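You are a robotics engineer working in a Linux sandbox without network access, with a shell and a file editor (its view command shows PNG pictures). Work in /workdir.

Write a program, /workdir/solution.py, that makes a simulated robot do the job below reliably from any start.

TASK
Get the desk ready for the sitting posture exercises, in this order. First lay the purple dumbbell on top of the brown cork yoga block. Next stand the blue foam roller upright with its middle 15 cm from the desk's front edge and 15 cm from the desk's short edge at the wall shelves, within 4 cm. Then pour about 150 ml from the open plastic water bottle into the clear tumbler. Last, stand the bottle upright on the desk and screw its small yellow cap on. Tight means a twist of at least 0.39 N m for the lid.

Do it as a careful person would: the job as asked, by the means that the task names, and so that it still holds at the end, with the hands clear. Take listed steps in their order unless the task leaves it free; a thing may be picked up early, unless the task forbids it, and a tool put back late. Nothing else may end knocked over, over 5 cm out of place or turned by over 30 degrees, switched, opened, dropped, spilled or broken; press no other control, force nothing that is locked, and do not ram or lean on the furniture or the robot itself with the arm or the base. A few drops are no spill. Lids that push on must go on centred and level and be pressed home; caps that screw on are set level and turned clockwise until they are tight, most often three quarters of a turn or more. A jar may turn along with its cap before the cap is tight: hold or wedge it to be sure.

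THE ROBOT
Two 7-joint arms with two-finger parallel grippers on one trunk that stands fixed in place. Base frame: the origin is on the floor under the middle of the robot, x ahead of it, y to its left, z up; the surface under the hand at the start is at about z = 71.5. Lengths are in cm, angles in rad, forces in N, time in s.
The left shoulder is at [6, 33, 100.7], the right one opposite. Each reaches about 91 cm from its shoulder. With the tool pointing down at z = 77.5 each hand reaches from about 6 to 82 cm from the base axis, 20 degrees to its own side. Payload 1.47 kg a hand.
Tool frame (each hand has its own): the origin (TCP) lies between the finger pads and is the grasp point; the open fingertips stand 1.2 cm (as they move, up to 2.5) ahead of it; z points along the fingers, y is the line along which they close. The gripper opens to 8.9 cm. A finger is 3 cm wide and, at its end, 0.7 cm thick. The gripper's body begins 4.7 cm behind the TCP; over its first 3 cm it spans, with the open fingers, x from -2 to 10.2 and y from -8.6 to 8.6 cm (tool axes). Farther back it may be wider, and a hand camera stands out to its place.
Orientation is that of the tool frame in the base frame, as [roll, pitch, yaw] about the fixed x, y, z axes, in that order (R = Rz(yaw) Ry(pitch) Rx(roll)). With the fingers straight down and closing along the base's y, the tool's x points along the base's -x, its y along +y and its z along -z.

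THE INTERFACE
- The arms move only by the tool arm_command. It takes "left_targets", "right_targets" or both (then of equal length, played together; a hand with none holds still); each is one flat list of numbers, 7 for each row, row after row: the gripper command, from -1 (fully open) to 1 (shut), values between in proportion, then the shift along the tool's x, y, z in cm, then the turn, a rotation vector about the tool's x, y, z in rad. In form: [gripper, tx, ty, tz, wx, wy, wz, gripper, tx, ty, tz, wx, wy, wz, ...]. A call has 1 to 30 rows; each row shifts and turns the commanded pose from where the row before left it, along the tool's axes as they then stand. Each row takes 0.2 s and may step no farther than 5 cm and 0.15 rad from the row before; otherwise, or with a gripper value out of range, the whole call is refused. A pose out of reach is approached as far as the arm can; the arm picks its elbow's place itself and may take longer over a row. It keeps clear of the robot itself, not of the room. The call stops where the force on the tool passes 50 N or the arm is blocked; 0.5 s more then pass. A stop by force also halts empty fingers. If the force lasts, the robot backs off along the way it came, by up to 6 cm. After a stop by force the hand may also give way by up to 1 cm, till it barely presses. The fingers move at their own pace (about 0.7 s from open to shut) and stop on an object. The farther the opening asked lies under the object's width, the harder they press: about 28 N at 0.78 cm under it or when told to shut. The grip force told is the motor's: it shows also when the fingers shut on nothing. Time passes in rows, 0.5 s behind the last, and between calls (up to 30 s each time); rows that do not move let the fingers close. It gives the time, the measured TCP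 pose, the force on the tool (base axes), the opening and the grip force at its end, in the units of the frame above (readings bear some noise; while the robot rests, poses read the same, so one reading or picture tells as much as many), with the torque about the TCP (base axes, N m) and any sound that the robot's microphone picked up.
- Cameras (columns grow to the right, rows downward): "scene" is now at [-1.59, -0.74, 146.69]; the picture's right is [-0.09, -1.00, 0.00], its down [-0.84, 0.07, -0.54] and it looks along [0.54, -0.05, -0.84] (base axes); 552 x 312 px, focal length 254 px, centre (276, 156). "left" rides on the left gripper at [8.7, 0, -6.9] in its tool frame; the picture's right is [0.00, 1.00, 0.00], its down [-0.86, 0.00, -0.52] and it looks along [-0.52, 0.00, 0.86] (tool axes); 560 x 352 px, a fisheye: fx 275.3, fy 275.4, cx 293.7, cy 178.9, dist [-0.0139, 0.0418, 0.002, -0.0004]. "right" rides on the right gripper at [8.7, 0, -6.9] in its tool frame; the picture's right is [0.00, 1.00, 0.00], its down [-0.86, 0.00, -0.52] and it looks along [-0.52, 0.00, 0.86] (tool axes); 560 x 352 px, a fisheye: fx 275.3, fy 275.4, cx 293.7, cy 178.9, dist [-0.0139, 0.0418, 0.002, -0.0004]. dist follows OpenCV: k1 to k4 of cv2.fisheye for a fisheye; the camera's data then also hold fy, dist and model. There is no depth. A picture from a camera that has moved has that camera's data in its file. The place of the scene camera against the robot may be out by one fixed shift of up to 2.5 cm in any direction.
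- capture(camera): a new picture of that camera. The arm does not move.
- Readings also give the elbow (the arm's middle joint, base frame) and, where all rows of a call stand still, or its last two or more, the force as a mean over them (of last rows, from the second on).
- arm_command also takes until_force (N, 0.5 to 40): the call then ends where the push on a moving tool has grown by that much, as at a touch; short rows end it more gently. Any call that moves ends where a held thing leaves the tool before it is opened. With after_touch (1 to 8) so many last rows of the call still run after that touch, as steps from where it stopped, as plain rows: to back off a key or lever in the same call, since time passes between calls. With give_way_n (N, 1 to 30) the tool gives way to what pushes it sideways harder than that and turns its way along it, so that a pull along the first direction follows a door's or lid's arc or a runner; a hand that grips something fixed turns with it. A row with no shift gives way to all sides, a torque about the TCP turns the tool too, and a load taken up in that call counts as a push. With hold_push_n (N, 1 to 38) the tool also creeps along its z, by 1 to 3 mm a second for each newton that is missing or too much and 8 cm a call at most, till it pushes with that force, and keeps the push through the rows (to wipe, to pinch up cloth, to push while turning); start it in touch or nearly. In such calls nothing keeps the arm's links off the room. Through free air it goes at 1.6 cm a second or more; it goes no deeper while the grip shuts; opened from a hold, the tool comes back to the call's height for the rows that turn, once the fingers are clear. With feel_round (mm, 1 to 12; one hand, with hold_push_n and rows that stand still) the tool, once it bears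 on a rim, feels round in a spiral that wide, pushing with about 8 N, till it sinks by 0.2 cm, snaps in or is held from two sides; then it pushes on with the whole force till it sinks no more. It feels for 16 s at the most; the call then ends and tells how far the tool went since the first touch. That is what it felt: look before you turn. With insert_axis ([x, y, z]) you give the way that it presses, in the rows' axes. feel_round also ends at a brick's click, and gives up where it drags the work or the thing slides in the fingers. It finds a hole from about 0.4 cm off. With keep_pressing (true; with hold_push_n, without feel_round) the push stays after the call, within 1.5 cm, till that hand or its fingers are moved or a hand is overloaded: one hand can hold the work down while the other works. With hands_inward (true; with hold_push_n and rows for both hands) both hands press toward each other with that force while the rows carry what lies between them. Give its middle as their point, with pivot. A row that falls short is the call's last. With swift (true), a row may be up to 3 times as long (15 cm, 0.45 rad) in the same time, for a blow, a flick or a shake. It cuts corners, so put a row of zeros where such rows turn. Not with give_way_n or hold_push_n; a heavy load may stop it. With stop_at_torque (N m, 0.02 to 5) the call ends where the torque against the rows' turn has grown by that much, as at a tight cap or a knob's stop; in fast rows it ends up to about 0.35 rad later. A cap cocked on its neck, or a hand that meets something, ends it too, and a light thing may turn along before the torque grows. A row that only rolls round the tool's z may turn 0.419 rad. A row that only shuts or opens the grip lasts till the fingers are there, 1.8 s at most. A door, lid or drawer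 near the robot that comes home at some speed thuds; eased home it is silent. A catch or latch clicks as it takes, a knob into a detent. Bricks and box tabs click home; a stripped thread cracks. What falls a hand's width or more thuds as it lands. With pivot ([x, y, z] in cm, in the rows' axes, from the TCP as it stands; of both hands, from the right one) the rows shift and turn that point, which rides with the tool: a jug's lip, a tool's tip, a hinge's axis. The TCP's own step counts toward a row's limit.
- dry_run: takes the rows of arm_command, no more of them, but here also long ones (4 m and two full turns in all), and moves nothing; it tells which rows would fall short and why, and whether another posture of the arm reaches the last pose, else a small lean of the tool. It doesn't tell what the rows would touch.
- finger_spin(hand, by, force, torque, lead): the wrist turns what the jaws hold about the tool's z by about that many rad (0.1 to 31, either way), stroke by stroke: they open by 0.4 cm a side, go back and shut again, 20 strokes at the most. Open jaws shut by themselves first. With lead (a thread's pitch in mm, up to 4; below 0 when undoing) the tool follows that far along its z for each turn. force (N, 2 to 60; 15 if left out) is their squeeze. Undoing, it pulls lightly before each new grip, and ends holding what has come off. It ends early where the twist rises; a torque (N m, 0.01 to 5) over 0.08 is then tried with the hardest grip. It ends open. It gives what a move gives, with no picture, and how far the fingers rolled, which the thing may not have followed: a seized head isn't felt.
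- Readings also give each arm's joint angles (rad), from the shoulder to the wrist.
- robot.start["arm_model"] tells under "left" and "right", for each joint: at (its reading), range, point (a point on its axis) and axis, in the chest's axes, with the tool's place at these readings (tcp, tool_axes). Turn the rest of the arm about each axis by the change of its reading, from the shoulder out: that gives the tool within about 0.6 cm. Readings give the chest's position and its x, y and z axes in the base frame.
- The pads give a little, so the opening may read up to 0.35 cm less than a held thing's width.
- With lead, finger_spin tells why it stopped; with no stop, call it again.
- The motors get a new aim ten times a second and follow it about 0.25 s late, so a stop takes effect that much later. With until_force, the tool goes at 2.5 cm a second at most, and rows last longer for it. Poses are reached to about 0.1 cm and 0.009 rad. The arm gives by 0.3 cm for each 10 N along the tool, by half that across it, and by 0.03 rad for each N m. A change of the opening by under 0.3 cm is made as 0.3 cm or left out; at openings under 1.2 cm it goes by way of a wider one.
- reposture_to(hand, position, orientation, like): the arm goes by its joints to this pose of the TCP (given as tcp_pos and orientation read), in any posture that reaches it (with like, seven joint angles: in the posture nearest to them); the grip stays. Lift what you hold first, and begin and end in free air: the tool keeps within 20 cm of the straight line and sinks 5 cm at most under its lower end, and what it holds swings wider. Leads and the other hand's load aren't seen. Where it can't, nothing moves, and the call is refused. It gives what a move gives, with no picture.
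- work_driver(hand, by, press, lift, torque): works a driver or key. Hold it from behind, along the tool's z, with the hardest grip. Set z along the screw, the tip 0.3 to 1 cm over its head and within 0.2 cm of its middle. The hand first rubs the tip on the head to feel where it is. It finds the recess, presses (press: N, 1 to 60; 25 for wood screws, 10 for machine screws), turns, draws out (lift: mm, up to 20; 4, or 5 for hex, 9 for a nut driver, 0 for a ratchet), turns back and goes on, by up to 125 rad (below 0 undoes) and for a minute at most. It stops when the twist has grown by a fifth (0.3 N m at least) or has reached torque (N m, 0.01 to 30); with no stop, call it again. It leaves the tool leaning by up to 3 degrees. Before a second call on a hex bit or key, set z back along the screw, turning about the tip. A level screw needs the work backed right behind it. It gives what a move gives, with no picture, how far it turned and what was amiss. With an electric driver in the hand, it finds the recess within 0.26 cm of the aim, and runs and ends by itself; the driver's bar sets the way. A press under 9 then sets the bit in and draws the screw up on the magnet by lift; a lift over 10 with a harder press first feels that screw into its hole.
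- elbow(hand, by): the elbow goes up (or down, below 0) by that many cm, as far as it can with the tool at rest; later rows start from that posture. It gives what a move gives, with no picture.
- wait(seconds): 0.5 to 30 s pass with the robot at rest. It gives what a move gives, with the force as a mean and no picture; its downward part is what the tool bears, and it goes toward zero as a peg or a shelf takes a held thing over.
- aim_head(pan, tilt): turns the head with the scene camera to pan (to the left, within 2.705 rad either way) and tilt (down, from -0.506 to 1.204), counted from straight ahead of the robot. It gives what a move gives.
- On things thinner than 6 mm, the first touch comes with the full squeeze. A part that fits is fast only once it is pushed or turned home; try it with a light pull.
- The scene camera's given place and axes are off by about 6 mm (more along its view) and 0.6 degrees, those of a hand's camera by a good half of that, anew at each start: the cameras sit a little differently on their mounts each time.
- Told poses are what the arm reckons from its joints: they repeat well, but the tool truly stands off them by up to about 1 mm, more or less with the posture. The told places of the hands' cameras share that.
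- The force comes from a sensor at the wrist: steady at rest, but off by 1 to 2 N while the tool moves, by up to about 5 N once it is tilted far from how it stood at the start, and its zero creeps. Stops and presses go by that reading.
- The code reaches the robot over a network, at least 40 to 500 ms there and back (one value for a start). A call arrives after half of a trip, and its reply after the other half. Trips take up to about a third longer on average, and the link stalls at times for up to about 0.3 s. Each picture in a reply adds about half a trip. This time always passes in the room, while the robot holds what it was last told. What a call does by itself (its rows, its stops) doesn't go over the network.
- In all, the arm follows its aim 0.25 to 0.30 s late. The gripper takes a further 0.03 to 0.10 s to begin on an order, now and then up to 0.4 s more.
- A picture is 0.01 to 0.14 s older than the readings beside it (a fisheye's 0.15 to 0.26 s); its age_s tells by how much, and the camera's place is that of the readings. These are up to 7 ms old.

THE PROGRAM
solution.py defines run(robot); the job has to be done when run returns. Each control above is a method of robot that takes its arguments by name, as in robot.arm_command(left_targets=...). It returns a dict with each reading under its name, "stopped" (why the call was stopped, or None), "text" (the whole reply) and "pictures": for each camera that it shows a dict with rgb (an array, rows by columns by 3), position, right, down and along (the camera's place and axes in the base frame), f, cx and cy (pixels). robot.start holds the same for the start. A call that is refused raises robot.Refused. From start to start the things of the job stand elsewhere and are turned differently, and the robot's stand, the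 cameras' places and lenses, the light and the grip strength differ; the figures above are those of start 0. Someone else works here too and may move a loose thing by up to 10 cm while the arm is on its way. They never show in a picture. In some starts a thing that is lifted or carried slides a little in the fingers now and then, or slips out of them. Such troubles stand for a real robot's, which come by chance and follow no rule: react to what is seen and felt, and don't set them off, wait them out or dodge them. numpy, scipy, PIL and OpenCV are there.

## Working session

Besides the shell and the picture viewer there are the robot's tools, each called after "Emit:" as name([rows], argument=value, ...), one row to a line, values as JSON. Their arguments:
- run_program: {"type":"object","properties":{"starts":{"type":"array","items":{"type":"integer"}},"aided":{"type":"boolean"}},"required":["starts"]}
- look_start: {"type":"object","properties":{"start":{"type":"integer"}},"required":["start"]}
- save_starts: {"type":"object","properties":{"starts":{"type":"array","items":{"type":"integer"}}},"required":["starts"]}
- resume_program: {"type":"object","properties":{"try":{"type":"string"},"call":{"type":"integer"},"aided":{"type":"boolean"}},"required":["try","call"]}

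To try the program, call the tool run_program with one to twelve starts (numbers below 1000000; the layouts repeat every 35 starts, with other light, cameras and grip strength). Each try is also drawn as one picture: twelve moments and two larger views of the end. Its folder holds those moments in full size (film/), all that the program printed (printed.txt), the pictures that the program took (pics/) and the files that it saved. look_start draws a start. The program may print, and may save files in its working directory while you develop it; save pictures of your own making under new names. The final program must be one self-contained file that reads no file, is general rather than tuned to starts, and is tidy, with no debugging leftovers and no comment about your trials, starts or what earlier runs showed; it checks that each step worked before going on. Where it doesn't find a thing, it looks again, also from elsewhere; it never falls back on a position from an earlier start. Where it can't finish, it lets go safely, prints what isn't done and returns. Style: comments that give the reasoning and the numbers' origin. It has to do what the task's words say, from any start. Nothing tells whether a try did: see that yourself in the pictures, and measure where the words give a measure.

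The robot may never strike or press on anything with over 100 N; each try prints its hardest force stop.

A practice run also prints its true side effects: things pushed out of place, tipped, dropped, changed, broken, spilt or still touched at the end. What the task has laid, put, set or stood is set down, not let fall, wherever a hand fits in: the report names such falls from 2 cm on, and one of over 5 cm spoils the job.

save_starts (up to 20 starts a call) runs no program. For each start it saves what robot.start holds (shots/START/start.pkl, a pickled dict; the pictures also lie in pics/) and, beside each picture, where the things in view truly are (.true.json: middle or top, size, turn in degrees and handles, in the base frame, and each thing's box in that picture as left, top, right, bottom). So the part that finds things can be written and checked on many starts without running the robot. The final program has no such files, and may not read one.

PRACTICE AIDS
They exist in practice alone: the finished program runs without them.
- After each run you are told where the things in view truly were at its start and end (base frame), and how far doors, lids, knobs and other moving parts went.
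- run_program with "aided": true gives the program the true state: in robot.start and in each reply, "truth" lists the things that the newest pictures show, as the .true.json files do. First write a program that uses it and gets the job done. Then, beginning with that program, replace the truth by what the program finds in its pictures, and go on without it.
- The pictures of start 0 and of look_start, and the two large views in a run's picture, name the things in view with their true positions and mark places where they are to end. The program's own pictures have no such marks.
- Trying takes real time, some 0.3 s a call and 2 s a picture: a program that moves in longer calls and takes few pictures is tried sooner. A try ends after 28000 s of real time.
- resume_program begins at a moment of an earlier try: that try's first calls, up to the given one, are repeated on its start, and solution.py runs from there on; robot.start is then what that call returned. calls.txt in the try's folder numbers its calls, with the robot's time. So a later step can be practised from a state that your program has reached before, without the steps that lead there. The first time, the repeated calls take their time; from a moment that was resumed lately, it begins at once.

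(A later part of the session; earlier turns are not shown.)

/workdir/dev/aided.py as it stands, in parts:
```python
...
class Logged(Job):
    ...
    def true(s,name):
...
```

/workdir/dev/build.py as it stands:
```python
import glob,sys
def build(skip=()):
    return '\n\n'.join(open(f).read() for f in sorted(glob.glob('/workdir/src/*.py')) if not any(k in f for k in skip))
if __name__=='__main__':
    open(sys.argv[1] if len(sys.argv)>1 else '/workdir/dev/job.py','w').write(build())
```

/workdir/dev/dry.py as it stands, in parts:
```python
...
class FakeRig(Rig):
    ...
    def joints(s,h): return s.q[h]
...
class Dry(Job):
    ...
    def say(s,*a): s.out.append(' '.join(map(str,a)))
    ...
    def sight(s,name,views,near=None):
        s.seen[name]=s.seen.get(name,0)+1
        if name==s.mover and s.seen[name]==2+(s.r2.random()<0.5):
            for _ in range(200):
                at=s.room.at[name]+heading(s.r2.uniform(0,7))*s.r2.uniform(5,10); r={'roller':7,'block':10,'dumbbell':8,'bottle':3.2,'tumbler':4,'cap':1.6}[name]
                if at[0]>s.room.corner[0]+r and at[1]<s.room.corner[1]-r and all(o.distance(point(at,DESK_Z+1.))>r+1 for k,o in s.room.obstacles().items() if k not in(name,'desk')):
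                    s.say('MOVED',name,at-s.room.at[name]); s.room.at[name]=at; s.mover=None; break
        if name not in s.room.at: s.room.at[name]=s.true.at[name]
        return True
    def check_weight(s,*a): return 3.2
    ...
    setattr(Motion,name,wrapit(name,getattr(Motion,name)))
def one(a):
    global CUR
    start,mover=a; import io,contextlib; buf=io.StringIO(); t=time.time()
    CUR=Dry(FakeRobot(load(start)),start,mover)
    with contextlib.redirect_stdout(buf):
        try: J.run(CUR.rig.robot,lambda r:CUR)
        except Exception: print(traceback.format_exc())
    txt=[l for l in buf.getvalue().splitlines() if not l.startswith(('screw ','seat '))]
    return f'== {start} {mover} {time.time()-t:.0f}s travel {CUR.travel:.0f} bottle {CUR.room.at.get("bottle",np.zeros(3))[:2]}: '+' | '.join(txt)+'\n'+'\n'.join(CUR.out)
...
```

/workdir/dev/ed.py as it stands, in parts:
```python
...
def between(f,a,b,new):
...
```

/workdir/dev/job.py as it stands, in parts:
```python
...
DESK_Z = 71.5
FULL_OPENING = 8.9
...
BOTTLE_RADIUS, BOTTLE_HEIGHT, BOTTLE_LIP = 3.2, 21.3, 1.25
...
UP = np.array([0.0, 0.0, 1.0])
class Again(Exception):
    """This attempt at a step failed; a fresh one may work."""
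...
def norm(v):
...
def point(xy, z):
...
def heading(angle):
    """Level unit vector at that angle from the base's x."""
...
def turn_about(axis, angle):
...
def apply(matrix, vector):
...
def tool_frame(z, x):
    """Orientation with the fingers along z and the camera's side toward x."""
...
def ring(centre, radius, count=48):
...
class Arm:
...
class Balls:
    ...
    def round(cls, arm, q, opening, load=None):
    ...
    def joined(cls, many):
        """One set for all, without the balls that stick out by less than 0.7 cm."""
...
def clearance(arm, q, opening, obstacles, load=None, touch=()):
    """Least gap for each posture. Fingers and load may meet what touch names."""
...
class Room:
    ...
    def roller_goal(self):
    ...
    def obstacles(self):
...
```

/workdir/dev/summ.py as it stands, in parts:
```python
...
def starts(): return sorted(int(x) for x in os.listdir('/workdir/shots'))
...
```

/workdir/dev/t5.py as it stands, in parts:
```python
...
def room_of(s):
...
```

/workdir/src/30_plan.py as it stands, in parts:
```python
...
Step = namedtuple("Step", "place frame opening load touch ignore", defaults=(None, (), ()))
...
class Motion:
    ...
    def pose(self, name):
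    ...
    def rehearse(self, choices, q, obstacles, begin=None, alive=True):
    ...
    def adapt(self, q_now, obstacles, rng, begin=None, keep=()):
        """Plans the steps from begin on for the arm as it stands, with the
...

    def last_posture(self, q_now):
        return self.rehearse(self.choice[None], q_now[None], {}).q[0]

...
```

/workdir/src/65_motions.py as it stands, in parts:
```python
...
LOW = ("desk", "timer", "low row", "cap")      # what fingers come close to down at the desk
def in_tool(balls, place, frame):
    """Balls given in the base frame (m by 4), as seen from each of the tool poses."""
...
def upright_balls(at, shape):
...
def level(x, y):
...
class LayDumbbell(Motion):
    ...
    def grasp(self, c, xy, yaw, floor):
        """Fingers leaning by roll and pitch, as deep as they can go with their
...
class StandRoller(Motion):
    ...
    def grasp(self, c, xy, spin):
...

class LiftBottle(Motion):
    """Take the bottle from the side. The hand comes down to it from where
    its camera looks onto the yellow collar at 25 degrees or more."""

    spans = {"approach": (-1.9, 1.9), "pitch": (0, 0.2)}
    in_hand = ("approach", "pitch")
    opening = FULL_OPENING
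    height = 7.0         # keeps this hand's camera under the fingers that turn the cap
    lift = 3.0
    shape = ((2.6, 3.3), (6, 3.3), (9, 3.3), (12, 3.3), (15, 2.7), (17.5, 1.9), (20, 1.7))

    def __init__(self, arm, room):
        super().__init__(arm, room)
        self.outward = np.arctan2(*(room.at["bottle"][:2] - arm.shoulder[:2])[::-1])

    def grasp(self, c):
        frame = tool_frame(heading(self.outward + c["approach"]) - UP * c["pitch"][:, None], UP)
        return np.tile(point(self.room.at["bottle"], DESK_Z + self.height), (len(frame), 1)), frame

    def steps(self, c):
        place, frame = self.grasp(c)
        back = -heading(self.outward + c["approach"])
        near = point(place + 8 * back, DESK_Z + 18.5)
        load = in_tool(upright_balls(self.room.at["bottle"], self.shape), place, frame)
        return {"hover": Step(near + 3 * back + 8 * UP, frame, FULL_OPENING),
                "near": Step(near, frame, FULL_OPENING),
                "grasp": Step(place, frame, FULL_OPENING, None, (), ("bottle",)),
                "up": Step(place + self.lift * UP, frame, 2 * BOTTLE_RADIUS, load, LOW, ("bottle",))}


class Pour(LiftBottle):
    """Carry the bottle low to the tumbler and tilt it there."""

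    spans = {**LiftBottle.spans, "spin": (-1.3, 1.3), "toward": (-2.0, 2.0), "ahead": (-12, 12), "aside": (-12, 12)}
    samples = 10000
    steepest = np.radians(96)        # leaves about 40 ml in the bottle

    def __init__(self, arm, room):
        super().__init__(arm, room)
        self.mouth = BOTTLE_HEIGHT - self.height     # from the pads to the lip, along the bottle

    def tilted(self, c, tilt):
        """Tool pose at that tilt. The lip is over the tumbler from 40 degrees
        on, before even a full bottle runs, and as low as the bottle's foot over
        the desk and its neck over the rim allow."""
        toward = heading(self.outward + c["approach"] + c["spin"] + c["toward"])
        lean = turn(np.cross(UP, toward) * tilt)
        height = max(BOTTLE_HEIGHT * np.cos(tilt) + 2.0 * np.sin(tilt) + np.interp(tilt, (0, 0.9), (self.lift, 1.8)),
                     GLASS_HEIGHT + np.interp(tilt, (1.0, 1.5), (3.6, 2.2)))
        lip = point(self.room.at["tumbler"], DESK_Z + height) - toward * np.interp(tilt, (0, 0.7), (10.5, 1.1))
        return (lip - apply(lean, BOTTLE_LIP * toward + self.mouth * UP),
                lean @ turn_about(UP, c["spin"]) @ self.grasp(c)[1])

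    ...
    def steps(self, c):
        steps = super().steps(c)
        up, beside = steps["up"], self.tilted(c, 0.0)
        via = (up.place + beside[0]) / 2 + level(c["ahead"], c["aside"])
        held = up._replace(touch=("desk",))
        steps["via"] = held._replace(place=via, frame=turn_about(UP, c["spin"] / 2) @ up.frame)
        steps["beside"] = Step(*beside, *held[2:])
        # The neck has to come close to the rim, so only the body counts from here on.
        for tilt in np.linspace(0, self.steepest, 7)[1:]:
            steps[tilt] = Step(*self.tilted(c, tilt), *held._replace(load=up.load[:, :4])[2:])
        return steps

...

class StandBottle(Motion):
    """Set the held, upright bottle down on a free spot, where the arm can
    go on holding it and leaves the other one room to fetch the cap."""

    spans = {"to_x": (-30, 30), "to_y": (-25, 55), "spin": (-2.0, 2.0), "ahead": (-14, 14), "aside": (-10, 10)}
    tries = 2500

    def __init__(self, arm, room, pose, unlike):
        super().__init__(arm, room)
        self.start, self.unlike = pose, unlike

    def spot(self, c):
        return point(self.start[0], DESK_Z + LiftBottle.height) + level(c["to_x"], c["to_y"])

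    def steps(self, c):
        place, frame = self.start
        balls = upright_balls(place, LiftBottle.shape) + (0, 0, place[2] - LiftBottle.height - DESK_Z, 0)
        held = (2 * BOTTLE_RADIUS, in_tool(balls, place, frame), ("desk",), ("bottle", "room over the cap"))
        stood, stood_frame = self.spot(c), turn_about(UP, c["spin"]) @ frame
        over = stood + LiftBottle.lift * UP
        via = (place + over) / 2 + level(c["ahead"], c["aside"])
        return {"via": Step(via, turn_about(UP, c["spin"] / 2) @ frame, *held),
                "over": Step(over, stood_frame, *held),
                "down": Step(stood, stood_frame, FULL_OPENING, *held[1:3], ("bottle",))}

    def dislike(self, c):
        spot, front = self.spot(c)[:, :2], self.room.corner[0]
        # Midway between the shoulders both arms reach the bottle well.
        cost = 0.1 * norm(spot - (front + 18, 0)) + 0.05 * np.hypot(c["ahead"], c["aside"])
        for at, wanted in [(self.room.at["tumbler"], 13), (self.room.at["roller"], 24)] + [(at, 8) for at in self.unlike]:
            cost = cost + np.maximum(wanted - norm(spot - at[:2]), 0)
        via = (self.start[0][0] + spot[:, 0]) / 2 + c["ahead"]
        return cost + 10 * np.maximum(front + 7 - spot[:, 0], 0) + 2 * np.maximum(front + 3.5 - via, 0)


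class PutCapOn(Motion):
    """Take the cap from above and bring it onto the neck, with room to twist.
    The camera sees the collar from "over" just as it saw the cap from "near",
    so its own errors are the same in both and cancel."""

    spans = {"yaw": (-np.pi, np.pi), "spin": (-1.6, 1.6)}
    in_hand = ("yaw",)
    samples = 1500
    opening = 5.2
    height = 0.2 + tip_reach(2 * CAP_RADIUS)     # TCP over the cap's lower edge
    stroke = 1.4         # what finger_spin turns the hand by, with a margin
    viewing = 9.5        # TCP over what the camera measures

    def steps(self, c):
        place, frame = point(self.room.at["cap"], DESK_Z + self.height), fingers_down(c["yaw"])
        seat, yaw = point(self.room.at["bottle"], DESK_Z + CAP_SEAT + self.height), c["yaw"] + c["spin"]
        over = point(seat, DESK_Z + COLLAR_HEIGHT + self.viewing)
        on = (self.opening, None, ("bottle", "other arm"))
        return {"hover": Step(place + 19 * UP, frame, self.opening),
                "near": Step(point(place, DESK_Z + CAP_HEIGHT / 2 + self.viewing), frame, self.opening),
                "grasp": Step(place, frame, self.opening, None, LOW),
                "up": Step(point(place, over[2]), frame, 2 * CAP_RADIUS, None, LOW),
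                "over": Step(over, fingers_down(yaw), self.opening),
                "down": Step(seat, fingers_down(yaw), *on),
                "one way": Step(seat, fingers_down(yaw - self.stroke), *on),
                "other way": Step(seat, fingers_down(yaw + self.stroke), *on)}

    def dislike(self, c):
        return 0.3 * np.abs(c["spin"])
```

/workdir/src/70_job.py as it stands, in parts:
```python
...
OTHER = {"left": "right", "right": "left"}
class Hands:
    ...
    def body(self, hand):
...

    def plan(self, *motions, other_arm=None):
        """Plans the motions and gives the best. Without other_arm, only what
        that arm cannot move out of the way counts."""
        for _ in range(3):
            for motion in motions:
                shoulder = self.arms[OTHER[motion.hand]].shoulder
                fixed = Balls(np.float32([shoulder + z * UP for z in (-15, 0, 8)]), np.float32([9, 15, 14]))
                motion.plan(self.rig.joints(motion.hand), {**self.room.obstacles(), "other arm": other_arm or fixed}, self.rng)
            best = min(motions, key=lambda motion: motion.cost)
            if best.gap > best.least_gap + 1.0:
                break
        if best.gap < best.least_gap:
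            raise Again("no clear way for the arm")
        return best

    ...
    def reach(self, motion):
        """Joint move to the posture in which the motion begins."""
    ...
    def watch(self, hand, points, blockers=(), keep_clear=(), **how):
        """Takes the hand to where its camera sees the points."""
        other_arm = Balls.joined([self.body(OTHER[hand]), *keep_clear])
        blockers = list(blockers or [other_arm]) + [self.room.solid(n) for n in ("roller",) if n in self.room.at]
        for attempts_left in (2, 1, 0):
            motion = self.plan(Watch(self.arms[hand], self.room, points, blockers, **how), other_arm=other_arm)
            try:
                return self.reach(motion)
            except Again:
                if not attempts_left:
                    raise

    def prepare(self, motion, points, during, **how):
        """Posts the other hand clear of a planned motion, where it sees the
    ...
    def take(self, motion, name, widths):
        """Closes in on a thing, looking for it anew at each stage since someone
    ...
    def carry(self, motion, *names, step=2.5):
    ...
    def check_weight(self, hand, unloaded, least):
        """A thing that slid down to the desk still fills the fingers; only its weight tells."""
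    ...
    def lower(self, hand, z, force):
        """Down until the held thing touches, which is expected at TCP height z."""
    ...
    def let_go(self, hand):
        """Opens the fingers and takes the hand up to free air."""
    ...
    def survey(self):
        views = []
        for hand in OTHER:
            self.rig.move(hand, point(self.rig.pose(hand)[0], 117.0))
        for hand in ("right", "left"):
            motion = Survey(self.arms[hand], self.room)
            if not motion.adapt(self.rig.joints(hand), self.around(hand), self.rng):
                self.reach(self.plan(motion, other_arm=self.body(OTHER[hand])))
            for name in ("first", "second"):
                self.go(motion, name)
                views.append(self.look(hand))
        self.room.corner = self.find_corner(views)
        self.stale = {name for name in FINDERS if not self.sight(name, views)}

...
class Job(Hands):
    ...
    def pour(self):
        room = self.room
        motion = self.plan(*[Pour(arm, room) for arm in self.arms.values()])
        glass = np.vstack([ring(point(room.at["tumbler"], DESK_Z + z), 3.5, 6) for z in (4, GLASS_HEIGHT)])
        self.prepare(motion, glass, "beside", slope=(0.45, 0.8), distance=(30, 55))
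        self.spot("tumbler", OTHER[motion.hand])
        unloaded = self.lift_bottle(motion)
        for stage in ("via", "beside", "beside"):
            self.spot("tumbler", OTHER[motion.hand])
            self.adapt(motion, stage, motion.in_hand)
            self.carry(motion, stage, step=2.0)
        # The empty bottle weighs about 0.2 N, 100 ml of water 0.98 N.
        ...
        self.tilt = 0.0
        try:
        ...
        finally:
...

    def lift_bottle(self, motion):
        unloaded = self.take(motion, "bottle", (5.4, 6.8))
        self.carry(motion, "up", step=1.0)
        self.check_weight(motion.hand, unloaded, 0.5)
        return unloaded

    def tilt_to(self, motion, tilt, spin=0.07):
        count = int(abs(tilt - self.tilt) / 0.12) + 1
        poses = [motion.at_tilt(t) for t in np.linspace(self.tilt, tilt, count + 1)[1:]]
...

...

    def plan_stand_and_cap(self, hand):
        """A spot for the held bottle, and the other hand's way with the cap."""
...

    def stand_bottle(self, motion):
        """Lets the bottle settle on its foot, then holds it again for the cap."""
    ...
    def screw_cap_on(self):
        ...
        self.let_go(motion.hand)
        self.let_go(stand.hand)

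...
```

```bash
cd /workdir; pkill -f dry.py; python3 - <<'E'
import sys; sys.path.insert(0,'dev'); from ed import *
P='src/30_plan.py'; M='src/65_motions.py'; Jb='src/70_job.py'
sub(M,'class LiftBottle(Motion):','class HoldBottle(Motion):')
s=open(M).read().replace('LiftBottle.shape','Pour.shape').replace('LiftBottle.lift','Pour.lift').replace('LiftBottle','HoldBottle'); open(M,'w').write(s)
sub(M,'''    height = 7.0         # keeps this hand's camera under the fingers that turn the cap
    lift = 3.0
    shape = ((2.6, 3.3), (6, 3.3), (9, 3.3), (12, 3.3), (15, 2.7), (17.5, 1.9), (20, 1.7))
''','''    height = 7.0         # keeps this hand's camera under the fingers that turn the cap
''')
sub(M,'''        load = in_tool(upright_balls(self.room.at["bottle"], self.shape), place, frame)
        return {"hover": Step(near + 3 * back + 8 * UP, frame, FULL_OPENING),
                "near": Step(near, frame, FULL_OPENING),
                "grasp": Step(place, frame, FULL_OPENING, None, (), ("bottle",)),
                "up": Step(place + self.lift * UP, frame, 2 * BOTTLE_RADIUS, load, LOW, ("bottle",))}
''','''        return {"hover": Step(near + 3 * back + 8 * UP, frame, FULL_OPENING),
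                "near": Step(near, frame, FULL_OPENING),
                "grasp": Step(place, frame, FULL_OPENING, None, (), ("bottle",))}
''')
sub(M,'''    samples = 10000
''','''    samples = 10000
    height = 9.0         # pads well inside the straight part (to 12.5), near the water's middle
    lift = 3.0
    shape = ((2.6, 3.3), (6, 3.3), (9, 3.3), (12, 3.3), (15, 2.7), (17.5, 1.9), (20, 1.7))
''')
sub(M,'''        steps = super().steps(c)
        up, beside = steps["up"], self.tilted(c, 0.0)
''','''        steps, (place, frame) = super().steps(c), self.grasp(c)
        load = in_tool(upright_balls(self.room.at["bottle"], self.shape), place, frame)
        up = steps["up"] = Step(place + self.lift * UP, frame, 2 * BOTTLE_RADIUS, load, LOW, ("bottle",))
        beside = self.tilted(c, 0.0)
''')
between(M,'class StandBottle','class PutCapOn','''class StandBottle(Motion):
    """Set the held, upright bottle down on a free spot, with room round it
    for the hand that will hold it and the one that fetches the cap."""

    spans = {"to_x": (-30, 30), "to_y": (-30, 45), "spin": (-1.5, 1.5), "ahead": (-12, 12), "aside": (-10, 10)}
    tries = 2000

    def __init__(self, arm, room, pose):
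        super().__init__(arm, room)
        self.start = pose

    def spot(self, c):
        return point(self.start[0], DESK_Z + Pour.height) + level(c["to_x"], c["to_y"])

    def steps(self, c):
        place, frame = self.start
        balls = upright_balls(place, Pour.shape) + (0, 0, place[2] - Pour.height - DESK_Z, 0)
        held = (2 * BOTTLE_RADIUS, in_tool(balls, place, frame), ("desk",), ("bottle",))
        stood, stood_frame = self.spot(c), turn_about(UP, c["spin"]) @ frame
        over = stood + Pour.lift * UP
        via = (place + over) / 2 + level(c["ahead"], c["aside"])
        off = stood - 5 * stood_frame[..., 2] + 2 * UP
        return {"via": Step(via, turn_about(UP, c["spin"] / 2) @ frame, *held),
                "over": Step(over, stood_frame, *held),
                "down": Step(stood, stood_frame, FULL_OPENING, *held[1:]),
                "off": Step(off, stood_frame, FULL_OPENING, None, (), ("bottle",)),
                "away": Step(off + 12 * UP, stood_frame, FULL_OPENING, None, (), ("bottle",))}

    def dislike(self, c):
        spot, front = self.spot(c)[:, :2], self.room.corner[0]
        # Well out in front of the trunk both arms reach the bottle without crowding each other.
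        cost = 0.25 * norm(spot - (front + 20, -12)) + 0.05 * np.hypot(c["ahead"], c["aside"])
        for name, wanted in (("cap", 18), ("tumbler", 14), ("roller", 26)):
            cost = cost + np.maximum(wanted - norm(spot - self.room.at[name][:2]), 0)
        via = (self.start[0][0] + spot[:, 0]) / 2 + c["ahead"]
        return cost + 10 * np.maximum(front + 7 - spot[:, 0], 0) + 2 * np.maximum(front + 3.5 - via, 0)


''')
between(Jb,'    def plan_stand_and_cap','        self.reach(motion)\n        self.take(motion, "cap"','''    def stand_bottle(self, hand):
        motion = StandBottle(self.arms[hand], self.room, self.rig.pose(hand))
        self.adapt(motion)
        self.carry(motion, "via", "over", step=2.0)
        if not self.lower(hand, motion.pose("down")[0][2], 3.5):
            raise Again("the bottle did not meet the desk")
        self.room.at["bottle"] = point(self.rig.pose(hand)[0], 0.0)
        self.let_go(hand)

    def plan_hold_and_cap(self):
        """One hand keeps the bottle from turning, clear of the other one's way down to the cap."""
        column = Balls(np.float32([point(self.room.at["cap"], DESK_Z + z) for z in range(6, 40, 4)]), np.float32(7))
        plans = []
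        for hand in ("right", "left") * 3:
            hold, cap = HoldBottle(self.arms[hand], self.room), PutCapOn(self.arms[OTHER[hand]], self.room)
            hold.plan(self.rig.joints(hand), self.around_parked(hand, column), self.rng)
            if hold.gap > hold.least_gap:
                holder = Balls.round(hold.arm, hold.last_posture(), 2 * BOTTLE_RADIUS)
                cap.plan(self.rig.joints(cap.hand), {**self.room.obstacles(), "other arm": holder}, self.rng)
                if min(hold.gap, cap.gap) > 0.6:
                    return hold, cap
                if cap.gap > cap.least_gap:
                    plans.append((hold, cap))
        if not plans:
            raise Again("the arms have no room to cap the bottle")
        return min(plans, key=lambda plan: plan[0].cost + plan[1].cost)

    def screw_cap_on(self):
        room, rig = self.room, self.rig
        hold, motion = self.plan_hold_and_cap()
        self.prepare(hold, ring(point(room.at["cap"], DESK_Z + 1), 3, 4), "grasp")
        self.take(hold, "bottle", (5.4, 6.8))
        room.at["bottle"] = point(rig.pose(hold.hand)[0], 0.0)
''')
sub(Jb,'self.let_go(stand.hand)','self.let_go(hold.hand)')
between(Jb,'        unloaded = self.lift_bottle(motion)\n','        for stage in ("via", "beside"','''        unloaded = self.take(motion, "bottle", (5.4, 6.8))
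        self.carry(motion, "up", step=1.0)
        self.check_weight(motion.hand, unloaded, 0.9)
''')
between(Jb,'\n    def lift_bottle','\n    def tilt_to','        self.stand_bottle(motion.hand)\n')
between(Jb,'    def plan(self, *motions','            best = min(motions','''    def around_parked(self, hand, *more):
        """The obstacles if the other arm gets out of the way as far as it can."""
        shoulder = self.arms[OTHER[hand]].shoulder
        fixed = Balls(np.float32([shoulder + z * UP for z in (-15, 0, 8)]), np.float32([9, 15, 14]))
        return {**self.room.obstacles(), "other arm": Balls.joined([fixed, *more])}

    def plan(self, *motions, keep_clear=()):
        """Plans the motions and gives the best."""
        for _ in range(3):
            for motion in motions:
                motion.plan(self.rig.joints(motion.hand), self.around_parked(motion.hand, *keep_clear), self.rng)
''')
sub(Jb,'**how), other_arm=other_arm)','**how), keep_clear=[other_arm])')
sub(Jb,'self.plan(motion, other_arm=self.body(OTHER[hand]))','self.plan(motion, keep_clear=[self.body(OTHER[hand])])')
sub(Jb,'np.float32(7))','np.full(9, 7, np.float32))')
sub(P,'''    def last_posture(self, q_now):
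        return self.rehearse(self.choice[None], q_now[None], {}).q[0]''','''    def last_posture(self):
        return self.rehearse(self.choice[None], self.posture[None], {}).q[0]''')
sub('dev/dry.py',"if name not in s.room.at: s.room.at[name]=s.true.at[name]","if name not in s.room.at: s.room.at[name]=s.true.at[name]\n        s.stale.discard(name)")
sub('dev/dry.py',"def one(a):","""_jr=J.joint_route
def jr(arm,a,b,op,obs,rng,direct=True):
    r=_jr(arm,a,b,op,obs,rng,direct)
    if r is None:
        CUR.say('NO ROUTE',arm.name,a,b,clearance(arm,np.array([a,b]),op,obs)); import pickle; pickle.dump((arm,a,b,op,obs),open(f'/workdir/tmp/route_{abs(hash(a.tobytes()))%10000}.pkl','wb'))
    return r
J.joint_route=jr
def one(a):""")
E
python3 dev/build.py; cd dev; (OMP_NUM_THREADS=1 timeout 1500 python3 dry.py all > ../tmp/dry.txt 2>&1 &) ; sleep 400; grep -v -E "LayD|StandR|Pour" ../tmp/dry.txt | cut -c1-170 | head -150
```

```text
== 0 None 33s travel 12 bottle [ 37.43 -20.8 ]: The job is done.
  adapt StandBottle l True (inf, -inf) [ 7.68 13.61  0.02  0.67  0.02] 2.6
  plan HoldBottle r None (5.6, 1.9) [0.73 0.18] 0.7
  plan PutCapOn l None (3.0, 2.5) [-2.71  0.03] 4.7
== 1 None 75s travel 10 bottle [ 45.8 -10.5]: pour: no clear way for the arm; trying again | pour: no clear way for the arm; trying again | pour: no clear way for the arm
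== 2 None 53s travel 16 bottle [ 49.35 -13.81]: The job is done.
  adapt Survey r False (inf, -inf) None 0.1
  adapt StandBottle l True (inf, -inf) [14.76  8.91  0.67 -0.   -0.06] 2.8
  plan HoldBottle r None (6.3, 0.6) [1.28 0.2 ] 1.0
  plan PutCapOn l None (inf, -inf) None 1.3
  plan HoldBottle l None (4.2, 0.6) [-0.89  0.2 ] 0.9
  plan PutCapOn r None (3.5, 1.9) [2.1  0.08] 4.5
  plan HoldBottle r None (5.7, 0.6) [1.34 0.2 ] 1.0
  plan PutCapOn l None (3.1, 2.5) [-1.55  0.17] 4.1
  plan HoldBottle l None (4.2, 0.5) [-0.89  0.2 ] 0.8
  plan PutCapOn r None (2.8, 2.5) [-2.94 -0.97] 4.4
  plan HoldBottle r None (5.6, 0.6) [1.26 0.2 ] 0.9
  plan PutCapOn l None (inf, -inf) None 1.1
  plan HoldBottle l None (4.3, 0.5) [-0.89  0.19] 0.7
  plan PutCapOn r None (4.0, 1.8) [-2.93 -0.88] 4.2
== 3 None 50s travel 18 bottle [ 45.76 -13.44]: screw_cap_on: the arms have no room to cap the bottle; trying again | screw_cap_on: the arms have no room to cap the bottl
NO ROUTE right [-0.17 -1.11  2.01  1.35 -0.85  1.8   1.96] [-1.25  0.4   1.12  1.86 -0.08  1.46  1.9 ] [ 3.74 12.17]
  adapt StandBottle l True (inf, -inf) [ 0.56  2.71  0.18 -1.17  0.19] 2.1
  plan HoldBottle r None (40.6, -1.1) [0.44 0.17] 0.6
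  plan HoldBottle l None (inf, -inf) None 0.3
  plan HoldBottle r None (inf, -inf) None 0.3
  plan HoldBottle l None (inf, -inf) None 0.3
  plan HoldBottle r None (inf, -inf) None 0.3
  plan HoldBottle l None (inf, -inf) None 0.3
  plan HoldBottle r None (37.2, -1.1) [0.43 0.18] 0.6
  plan HoldBottle l None (inf, -inf) None 0.2
  plan HoldBottle r None (inf, -inf) None 0.3
  plan HoldBottle l None (inf, -inf) None 0.2
  plan HoldBottle r None (inf, -inf) None 0.3
  plan HoldBottle l None (inf, -inf) None 0.2
  plan HoldBottle r None (39.9, -1.0) [0.43 0.19] 0.6
  plan HoldBottle l None (inf, -inf) None 0.2
  plan HoldBottle r None (inf, -inf) None 0.3
  plan HoldBottle l None (inf, -inf) None 0.2
  plan HoldBottle r None (inf, -inf) None 0.3
  plan HoldBottle l None (inf, -inf) None 0.2
  plan HoldBottle r None (inf, -inf) None 0.3
  plan HoldBottle l None (inf, -inf) None 0.2
  plan HoldBottle r None (inf, -inf) None 0.3
  plan HoldBottle l None (inf, -inf) None 0.2
  plan HoldBottle r None (40.1, -1.0) [0.43 0.18] 0.6
  plan HoldBottle l None (inf, -inf) None 0.2
  plan HoldBottle r None (39.8, -1.0) [0.43 0.2 ] 0.6
  plan HoldBottle l None (inf, -inf) None 0.2
  plan HoldBottle r None (36.5, -1.0) [0.43 0.19] 0.7
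  plan HoldBottle l None (inf, -inf) None 0.2
  plan HoldBottle r None (inf, -inf) None 0.3
  plan HoldBottle l None (inf, -inf) None 0.3
== 4 None 27s travel 24 bottle [ 31.04 -20.31]: The job is done.
  adapt StandBottle l True (inf, -inf) [ 0.57 -5.01 -0.04 -0.04  0.75] 1.4
  plan HoldBottle r None (2.4, 2.3) [1.11 0.2 ] 0.8
  plan PutCapOn l None (3.5, 2.5) [-2.86 -0.01] 4.1
== 5 None 47s travel 14 bottle [ 41.34 -26.2 ]: The job is done.
  adapt Survey r False (inf, -inf) None 0.1
  adapt StandBottle r True (inf, -inf) [ 5.77 14.68  0.2  -2.81 -3.8 ] 2.0
  plan HoldBottle r None (1.0, 2.2) [0.99 0.2 ] 0.8
  plan PutCapOn l None (inf, -inf) None 1.1
  plan HoldBottle l None (5.3, 0.3) [-1.12  0.19] 0.7
  plan PutCapOn r None (4.3, 1.6) [ 2.97 -0.69] 3.9
  plan HoldBottle r None (1.0, 2.2) [0.99 0.2 ] 0.9
  plan PutCapOn l None (inf, -inf) None 1.2
  plan HoldBottle l None (5.0, 0.4) [-1.14  0.2 ] 0.7
  plan PutCapOn r None (4.3, 1.6) [ 3.03 -0.69] 4.0
  plan HoldBottle r None (1.1, 2.1) [0.99 0.18] 0.8
  plan PutCapOn l None (inf, -inf) None 1.2
  plan HoldBottle l None (5.6, 0.3) [-1.1   0.17] 0.6
  plan PutCapOn r None (4.6, 1.4) [ 2.96 -0.54] 3.8
== 6 None 67s travel 15 bottle [ 31.19 -41.34]: screw_cap_on: the arms have no room to cap the bottle; trying again | screw_cap_on: the arms have no room to cap the bottl
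  adapt StandBottle r True (inf, -inf) [ 2.63 -8.29  0.18 -2.22 -1.12] 2.2
  plan HoldBottle r None (0.7, 2.3) [1.9 0.2] 0.9
  plan PutCapOn l None (inf, -inf) None 1.0
  plan HoldBottle l None (inf, -inf) None 0.2
  plan HoldBottle r None (0.7, 2.3) [1.9 0.2] 0.9
  plan PutCapOn l None (inf, -inf) None 0.9
  plan HoldBottle l None (inf, -inf) None 0.2
  plan HoldBottle r None (0.7, 2.3) [1.9 0.2] 0.8
  plan PutCapOn l None (inf, -inf) None 0.9
  plan HoldBottle l None (inf, -inf) None 0.2
  plan HoldBottle r None (0.8, 2.3) [1.9 0.2] 0.8
  plan PutCapOn l None (inf, -inf) None 1.1
  plan HoldBottle l None (inf, -inf) None 0.3
  plan HoldBottle r None (0.8, 2.3) [1.9 0.2] 0.9
  plan PutCapOn l None (inf, -inf) None 1.1
  plan HoldBottle l None (inf, -inf) None 0.2
  plan HoldBottle r None (0.8, 2.3) [1.9 0.2] 0.9
  plan PutCapOn l None (inf, -inf) None 1.1
  plan HoldBottle l None (inf, -inf) None 0.2
  plan HoldBottle r None (0.9, 2.3) [1.9 0.2] 0.8
  plan PutCapOn l None (inf, -inf) None 1.0
  plan HoldBottle l None (inf, -inf) None 0.2
  plan HoldBottle r None (0.9, 2.3) [1.9 0.2] 0.9
  plan PutCapOn l None (inf, -inf) None 0.9
  plan HoldBottle l None (inf, -inf) None 0.2
  plan HoldBottle r None (0.9, 2.3) [1.9 0.2] 0.9
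  plan PutCapOn l None (inf, -inf) None 1.0
  plan HoldBottle l None (inf, -inf) None 0.2
  plan HoldBottle r None (0.9, 2.3) [1.9 0.2] 0.9
  plan PutCapOn l None (inf, -inf) None 1.0
  plan HoldBottle l None (inf, -inf) None 0.2
  plan HoldBottle r None (0.9, 2.3) [1.9 0.2] 0.9
  plan PutCapOn l None (inf, -inf) None 0.9
  plan HoldBottle l None (inf, -inf) None 0.2
  plan HoldBottle r None (0.9, 2.3) [1.9 0.2] 0.9
  plan PutCapOn l None (inf, -inf) None 0.9
  plan HoldBottle l None (inf, -inf) None 0.2
  plan HoldBottle r None (1.0, 2.3) [1.9 0.2] 0.8
  plan PutCapOn l None (inf, -inf) None 0.9
  plan HoldBottle l None (inf, -inf) None 0.2
  plan HoldBottle r None (1.0, 2.3) [1.9 0.2] 0.9
  plan PutCapOn l None (inf, -inf) None 1.0
  plan HoldBottle l None (inf, -inf) None 0.2
  plan HoldBottle r None (1.0, 2.3) [1.9 0.2] 0.8
  plan PutCapOn l None (inf, -inf) None 1.0
  plan HoldBottle l None (inf, -inf) None 0.2
== 7 None 49s travel 15 bottle [ 48.33 -11.85]: screw_cap_on: the arms have no room to cap the bottle; trying again | screw_cap_on: the arms have no room to cap the bottl
  adapt StandBottle r True (inf, -inf) [13.18  8.8   0.56  0.63 -0.18] 2.3
  plan HoldBottle r None (44.7, -1.4) [1.6 0.2] 0.9
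  plan HoldBottle l None (30.1, -0.8) [-1.2  0.2] 0.6
  plan HoldBottle r None (inf, -inf) None 0.3
  plan HoldBottle l None (inf, -inf) None 0.2
  plan HoldBottle r None (43.8, -1.4) [1.6 0.2] 0.8
  plan HoldBottle l None (29.2, -0.8) [-1.19  0.2 ] 0.6
two vias
  plan HoldBottle r None (44.1, -1.4) [1.6 0.2] 0.9
  plan HoldBottle l None (inf, -inf) None 0.3
  plan HoldBottle r None (inf, -inf) None 0.3
  plan HoldBottle l None (31.8, -0.9) [-1.21  0.2 ] 0.6
  plan HoldBottle r None (44.2, -1.4) [1.6 0.2] 0.8
  plan HoldBottle l None (inf, -inf) None 0.2
  plan HoldBottle r None (inf, -inf) None 0.4
  plan HoldBottle l None (31.0, -0.9) [-1.21  0.2 ] 0.7
  plan HoldBottle r None (inf, -inf) None 0.4
  plan HoldBottle l None (inf, -inf) None 0.3
  plan HoldBottle r None (43.9, -1.4) [1.6 0.2] 0.9
  plan HoldBottle l None (29.3, -0.8) [-1.19  0.2 ] 0.6
  plan HoldBottle r None (inf, -inf) None 0.4
  plan HoldBottle l None (inf, -inf) None 0.2
  plan HoldBottle r None (inf, -inf) None 0.3
  plan HoldBottle l None (inf, -inf) None 0.3
  plan HoldBottle r None (inf, -inf) None 0.4
  plan HoldBottle l None (32.1, -0.9) [-1.22  0.2 ] 0.6
  plan HoldBottle r None (44.1, -1.4) [1.6  0.19] 0.9
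  plan HoldBottle l None (31.9, -0.9) [-1.22  0.2 ] 0.7
  plan HoldBottle r None (44.1, -1.4) [1.6 0.2] 0.9
  plan HoldBottle l None (inf, -inf) None 0.2
```

```bash
cd /workdir; pkill -f dry.py; cp -r src /tmp/src_bak1; python3 - <<'E'
import sys; sys.path.insert(0,'dev'); from ed import *
P='src/30_plan.py'; M='src/65_motions.py'; Jb='src/70_job.py'
between(M,'class HoldBottle','class Pour','''class HoldBottle(Motion):
    """Take the bottle from the side, slanting down so that the forearm
    passes over the other things, with the camera underneath."""

    spans = {"approach": (-1.9, 1.9), "pitch": (0.3, 0.47)}      # any steeper, the palm would touch the bottle
    in_hand = ("approach", "pitch")
    opening = FULL_OPENING
    height = 9.3         # pads inside the straight part (to 12.5), near the water's middle
    short = 0.4          # the TCP stays this far before the bottle's axis, for the palm's sake

    def __init__(self, arm, room):
        super().__init__(arm, room)
        self.outward = np.arctan2(*(room.at["bottle"][:2] - arm.shoulder[:2])[::-1])

    def slanted(self, c, pitch, back, height):
        ahead = heading(self.outward + c["approach"])
        return (point(self.room.at["bottle"], DESK_Z + height) - back * ahead,
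                tool_frame(ahead - UP * np.tan(pitch)[..., None], -UP))

    def grasp(self, c):
        return self.slanted(c, c["pitch"], self.short, self.height)

    def steps(self, c):
        # Pitched by 1 rad the camera looks down onto the yellow collar at 26 degrees.
        return {"hover": Step(*self.slanted(c, 1.1, 8, 33), FULL_OPENING),
                "near": Step(*self.slanted(c, 1.0, 5, 27), FULL_OPENING),
                "before": Step(*self.slanted(c, c["pitch"], 3.5, 17), FULL_OPENING, None, ("bottle",)),
                "grasp": Step(*self.grasp(c), FULL_OPENING, None, (), ("bottle",))}


''')
sub(M,'''    height = 9.0         # pads well inside the straight part (to 12.5), near the water's middle
''','')
sub(M,'''        return (lip - apply(lean, BOTTLE_LIP * toward + self.mouth * UP),
''','''        grip = BOTTLE_LIP * toward + self.mouth * UP + self.short * heading(self.outward + c["approach"] + c["spin"])
        return (lip - apply(lean, grip),
''')
E
cat > dev/t7.py <<'E'
from t5 import *
def one(s):
    rng=np.random.default_rng(0); d=load(s); A={h:Arm(h,d) for h in ('left','right')}; r=room_of(s); Q={h:np.array(d[h+'_joint angles']) for h in A}
    def base(o): return {'other arm':Balls(np.float32([A[o].shoulder+z*UP for z in (-15,0,8)]),np.float32([9,15,14]))}
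    r.at['dumbbell']=r.at['block'].copy(); r.bell_floor=79; r.at['roller']=np.array([*r.roller_goal(),0]); out=f'{s} b{r.at["bottle"][:2]} t{r.at["tumbler"][:2]}'
    for h in A:
        m=Pour(A[h],r); m.plan(Q[h],{**r.obstacles(),**base(OTHER[h])},rng); out+=f' | {h} ({m.cost:.1f}, {m.gap:.1f}) {m.choice}'
    return out
from multiprocessing import Pool
with Pool(2) as p:
    for x in p.imap(one,[s for s in starts() if s<35]): print(x,flush=True)
E
python3 dev/build.py; cd dev; OMP_NUM_THREADS=1 python3 t7.py
```

```text
0 b[ 32.2 -21.8] t[ 39.4 -41.1] | left (4.3, 1.8) [-1.08  0.45  0.51  1.38 -2.2   6.29] | right (2.7, 2.0) [-1.66  0.47 -0.99  1.31  0.73  0.87]
1 b[ 45.8 -10.5] t[ 33.7 -44.8] | left (11.7, 0.4) [-0.68  0.3  -0.39 -0.54  0.81  4.62] | right (3.1, 1.9) [-1.77  0.45 -1.19  1.25 -0.7   2.79]
2 b[ 35.3 -14.6] t[ 41.4 -32.3] | left (4.6, 1.5) [-1.72  0.42  0.58  1.44  2.61  4.28] | right (3.0, 2.1) [-1.23  0.44 -1.26  1.22 -0.68  1.79]
3 b[ 44.3 -10.6] t[ 45.4 -27.9] | left (5.1, 1.5) [-1.32  0.42  0.34  1.3  -0.31 -2.72] | right (2.6, 2.0) [-0.96  0.47 -0.95  1.34 -0.12  1.74]
4 b[ 31.6 -13.2] t[ 42.2 -15.9] | left (2.9, 2.1) [ 0.78  0.45  0.11 -1.32  0.13  2.18] | right (2.4, 2.1) [-1.12  0.47 -0.34  1.29 -0.38  0.64]
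5 b[ 42.8 -17.7] t[ 46.9 -44. ] | left (4.9, 1.5) [-1.28  0.44  0.74  1.47 -4.66  4.12] | right (2.9, 2.0) [-1.24  0.47 -0.89  1.33  2.49  3.08]
6 b[ 36.2 -13. ] t[ 40.  -30.4] | left (3.6, 2.0) [-1.89  0.47  0.8   1.35 -0.47  0.05] | right (2.6, 2.0) [-1.49  0.47 -0.58  1.35 -1.41  2.86]
7 b[ 42.7 -12. ] t[ 45.9 -25.4] | left (3.8, 1.9) [-1.54  0.47  0.7   1.37 -0.11  3.56] | right (2.9, 2.0) [-1.9   0.47 -0.86  1.35 -6.95  1.7 ]
9 b[ 46.6 -14. ] t[ 33.9 -43.1] | left (6.6, 1.1) [-1.32  0.38  0.26 -1.06  0.8  -8.74] | right (3.6, 1.8) [-1.03  0.45 -0.81 -1.4  -0.92 -2.32]
10 b[41.6 -7. ] t[ 35.5 -18. ] | left (4.7, 1.4) [-1.53  0.42  0.06  1.49  4.45 -0.62] | right (3.3, 2.0) [-1.23  0.47 -0.12 -1.24 -1.47  1.49]
11 b[ 35.2 -14.8] t[ 31.  -40.5] | left (10.3, 0.4) [-0.64  0.31 -0.42 -0.24  2.6  -0.71] | right (3.4, 2.0) [1.66 0.47 0.65 1.36 0.31 1.18]
12 b[ 31.6 -10.8] t[ 35.5 -29. ] | left (3.5, 1.9) [-1.81  0.47  0.61  1.37 -0.14  0.07] | right (4.2, 1.6) [-1.9   0.43 -0.67  1.2   1.66  4.77]
13 b[ 34.7 -16.5] t[ 29.3 -27.7] | left (4.8, 1.6) [-1.65  0.44  0.45 -1.25  0.36  3.13] | right (3.1, 1.9) [-1.06  0.46 -0.74 -1.32  2.75 -5.99]
15 b[ 30.4 -23.8] t[ 36.2 -48.7] | left (6.6, 0.5) [-1.6   0.32  0.86  1.5  -0.47 -0.94] | right (2.9, 2.0) [-1.9   0.47 -0.45  1.35  0.7  -3.44]
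16 b[ 33.7 -24.5] t[ 45.5 -30.4] | left (4.2, 1.8) [-1.01  0.45  0.36  1.37 -0.98  4.76] | right (3.8, 2.1) [-1.27  0.46 -0.22  1.25  0.6   0.28]
17 b[46.9 14.3] t[ 34.  -28.1] | left (4.2, 1.5) [ 0.75  0.42 -1.07 -1.48 -7.62 -0.99] | right (6.1, 1.7) [-0.51  0.44 -1.23 -1.42 -1.13  0.97]
18 b[ 41.4 -17.7] t[ 42.3 -37.6] | left (5.0, 1.7) [-1.42  0.45  0.44  1.43  0.89  5.09] | right (3.6, 2.0) [-1.82  0.47 -0.57  1.35  4.82  1.43]
19 b[ 39.1 -12. ] t[ 28.  -32.7] | left (6.4, 1.6) [-1.25  0.43  0.17  0.84 -7.73 -4.06] | right (4.1, 1.8) [-1.42  0.45 -1.3   0.96 -3.38  1.85]
20 b[ 36.3 -17.3] t[ 30.8 -27. ] | left (5.4, 1.6) [-1.2   0.45 -0.33  1.34  3.51  0.65] | right (3.9, 1.8) [-1.79  0.45  0.31 -1.4  -0.49  2.74]
21 b[ 35.1 -20.4] t[ 44.7 -36.5] | left (4.3, 1.6) [-1.46  0.45  0.69  1.44  1.02 -2.41] | right (3.4, 1.8) [ 1.28  0.45 -0.37 -1.39  2.11 -1.28]
22 b[ 43.7 -11.2] t[ 36.9 -27.7] | left (4.0, 2.0) [-1.23  0.47 -0.19  1.31  3.54  5.85] | right (3.0, 2.0) [-1.9   0.47 -0.93  1.33 -5.47  1.68]
23 b[ 41.2 -21.2] t[ 25.8 -23.3] | left (4.2, 1.4) [ 0.51  0.41 -0.27 -1.48  1.55 -2.59] | right (3.0, 1.8) [-1.38  0.46  0.1  -1.39  2.23 -0.92]
24 b[ 33.2 -13.8] t[ 33.5 -27.1] | left (4.4, 1.7) [-1.43  0.44  0.4  -1.37  1.89  3.09] | right (2.5, 2.1) [-1.35  0.42 -0.61 -1.31  0.09  0.42]
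25 b[42.3 -9.9] t[ 34.6 -33.4] | left (6.4, 0.9) [-1.28  0.37 -0.33  1.53 -5.58 -3.98] | right (3.8, 2.0) [-1.9   0.47 -1.3   1.33  6.31  0.14]
26 b[ 36.7 -17.9] t[ 42.8 -33.1] | left (3.8, 1.9) [-1.43  0.46  0.6   1.38 -0.35  1.1 ] | right (3.1, 2.0) [-1.28  0.47 -1.3   1.29  2.25 -0.49]
27 b[ 38.1 -11.1] t[ 28.4 -34.1] | left (5.7, 1.2) [-1.68  0.4   0.79 -1.54 -7.13  4.22] | right (3.6, 2.0) [1.42 0.47 0.68 1.35 1.51 0.74]
28 b[40.3 -3.9] t[ 39.6 -26. ] | left (4.0, 2.0) [-1.63  0.47  0.23  1.29 -4.36 -4.59] | right (3.0, 2.0) [-1.79  0.47 -1.14  1.36  1.29  1.59]
29 b[45.6 -4.7] t[ 34.6 -44.8] | left (7.1, 0.8) [-1.82  0.43  0.89 -1.19 -2.95  7.18] | right (4.6, 2.0) [  0.83   0.47  -0.26   1.35   4.16 -11.66]
30 b[ 43.9 -21.8] t[ 28.5 -22.6] | left (4.4, 1.3) [ 0.41  0.41 -0.15 -1.51  1.94 -1.54] | right (2.9, 2.0) [-1.36  0.47 -0.25 -1.26  3.27 -1.86]
31 b[48.9 -6.2] t[ 44.6 -42.6] | left (5.0, 1.3) [-1.43  0.4   0.4   1.51 -0.06  2.53] | right (2.8, 2.0) [-0.82  0.47 -1.24  1.34 -3.73 -0.91]
32 b[ 28.9 -34.1] t[ 43.8 -28.4] | left (4.4, 1.8) [-0.96  0.45  0.29  1.4   3.    3.29] | right (2.8, 2.0) [-1.57  0.47 -0.12  1.31  1.21  2.39]
33 b[ 51.5 -15.4] t[ 43.2 -37. ] | left (5.0, 1.8) [-0.52  0.47 -0.46  1.39  3.12  5.61] | right (3.0, 1.9) [-1.56  0.47 -0.75  1.35 -3.86  1.36]
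```

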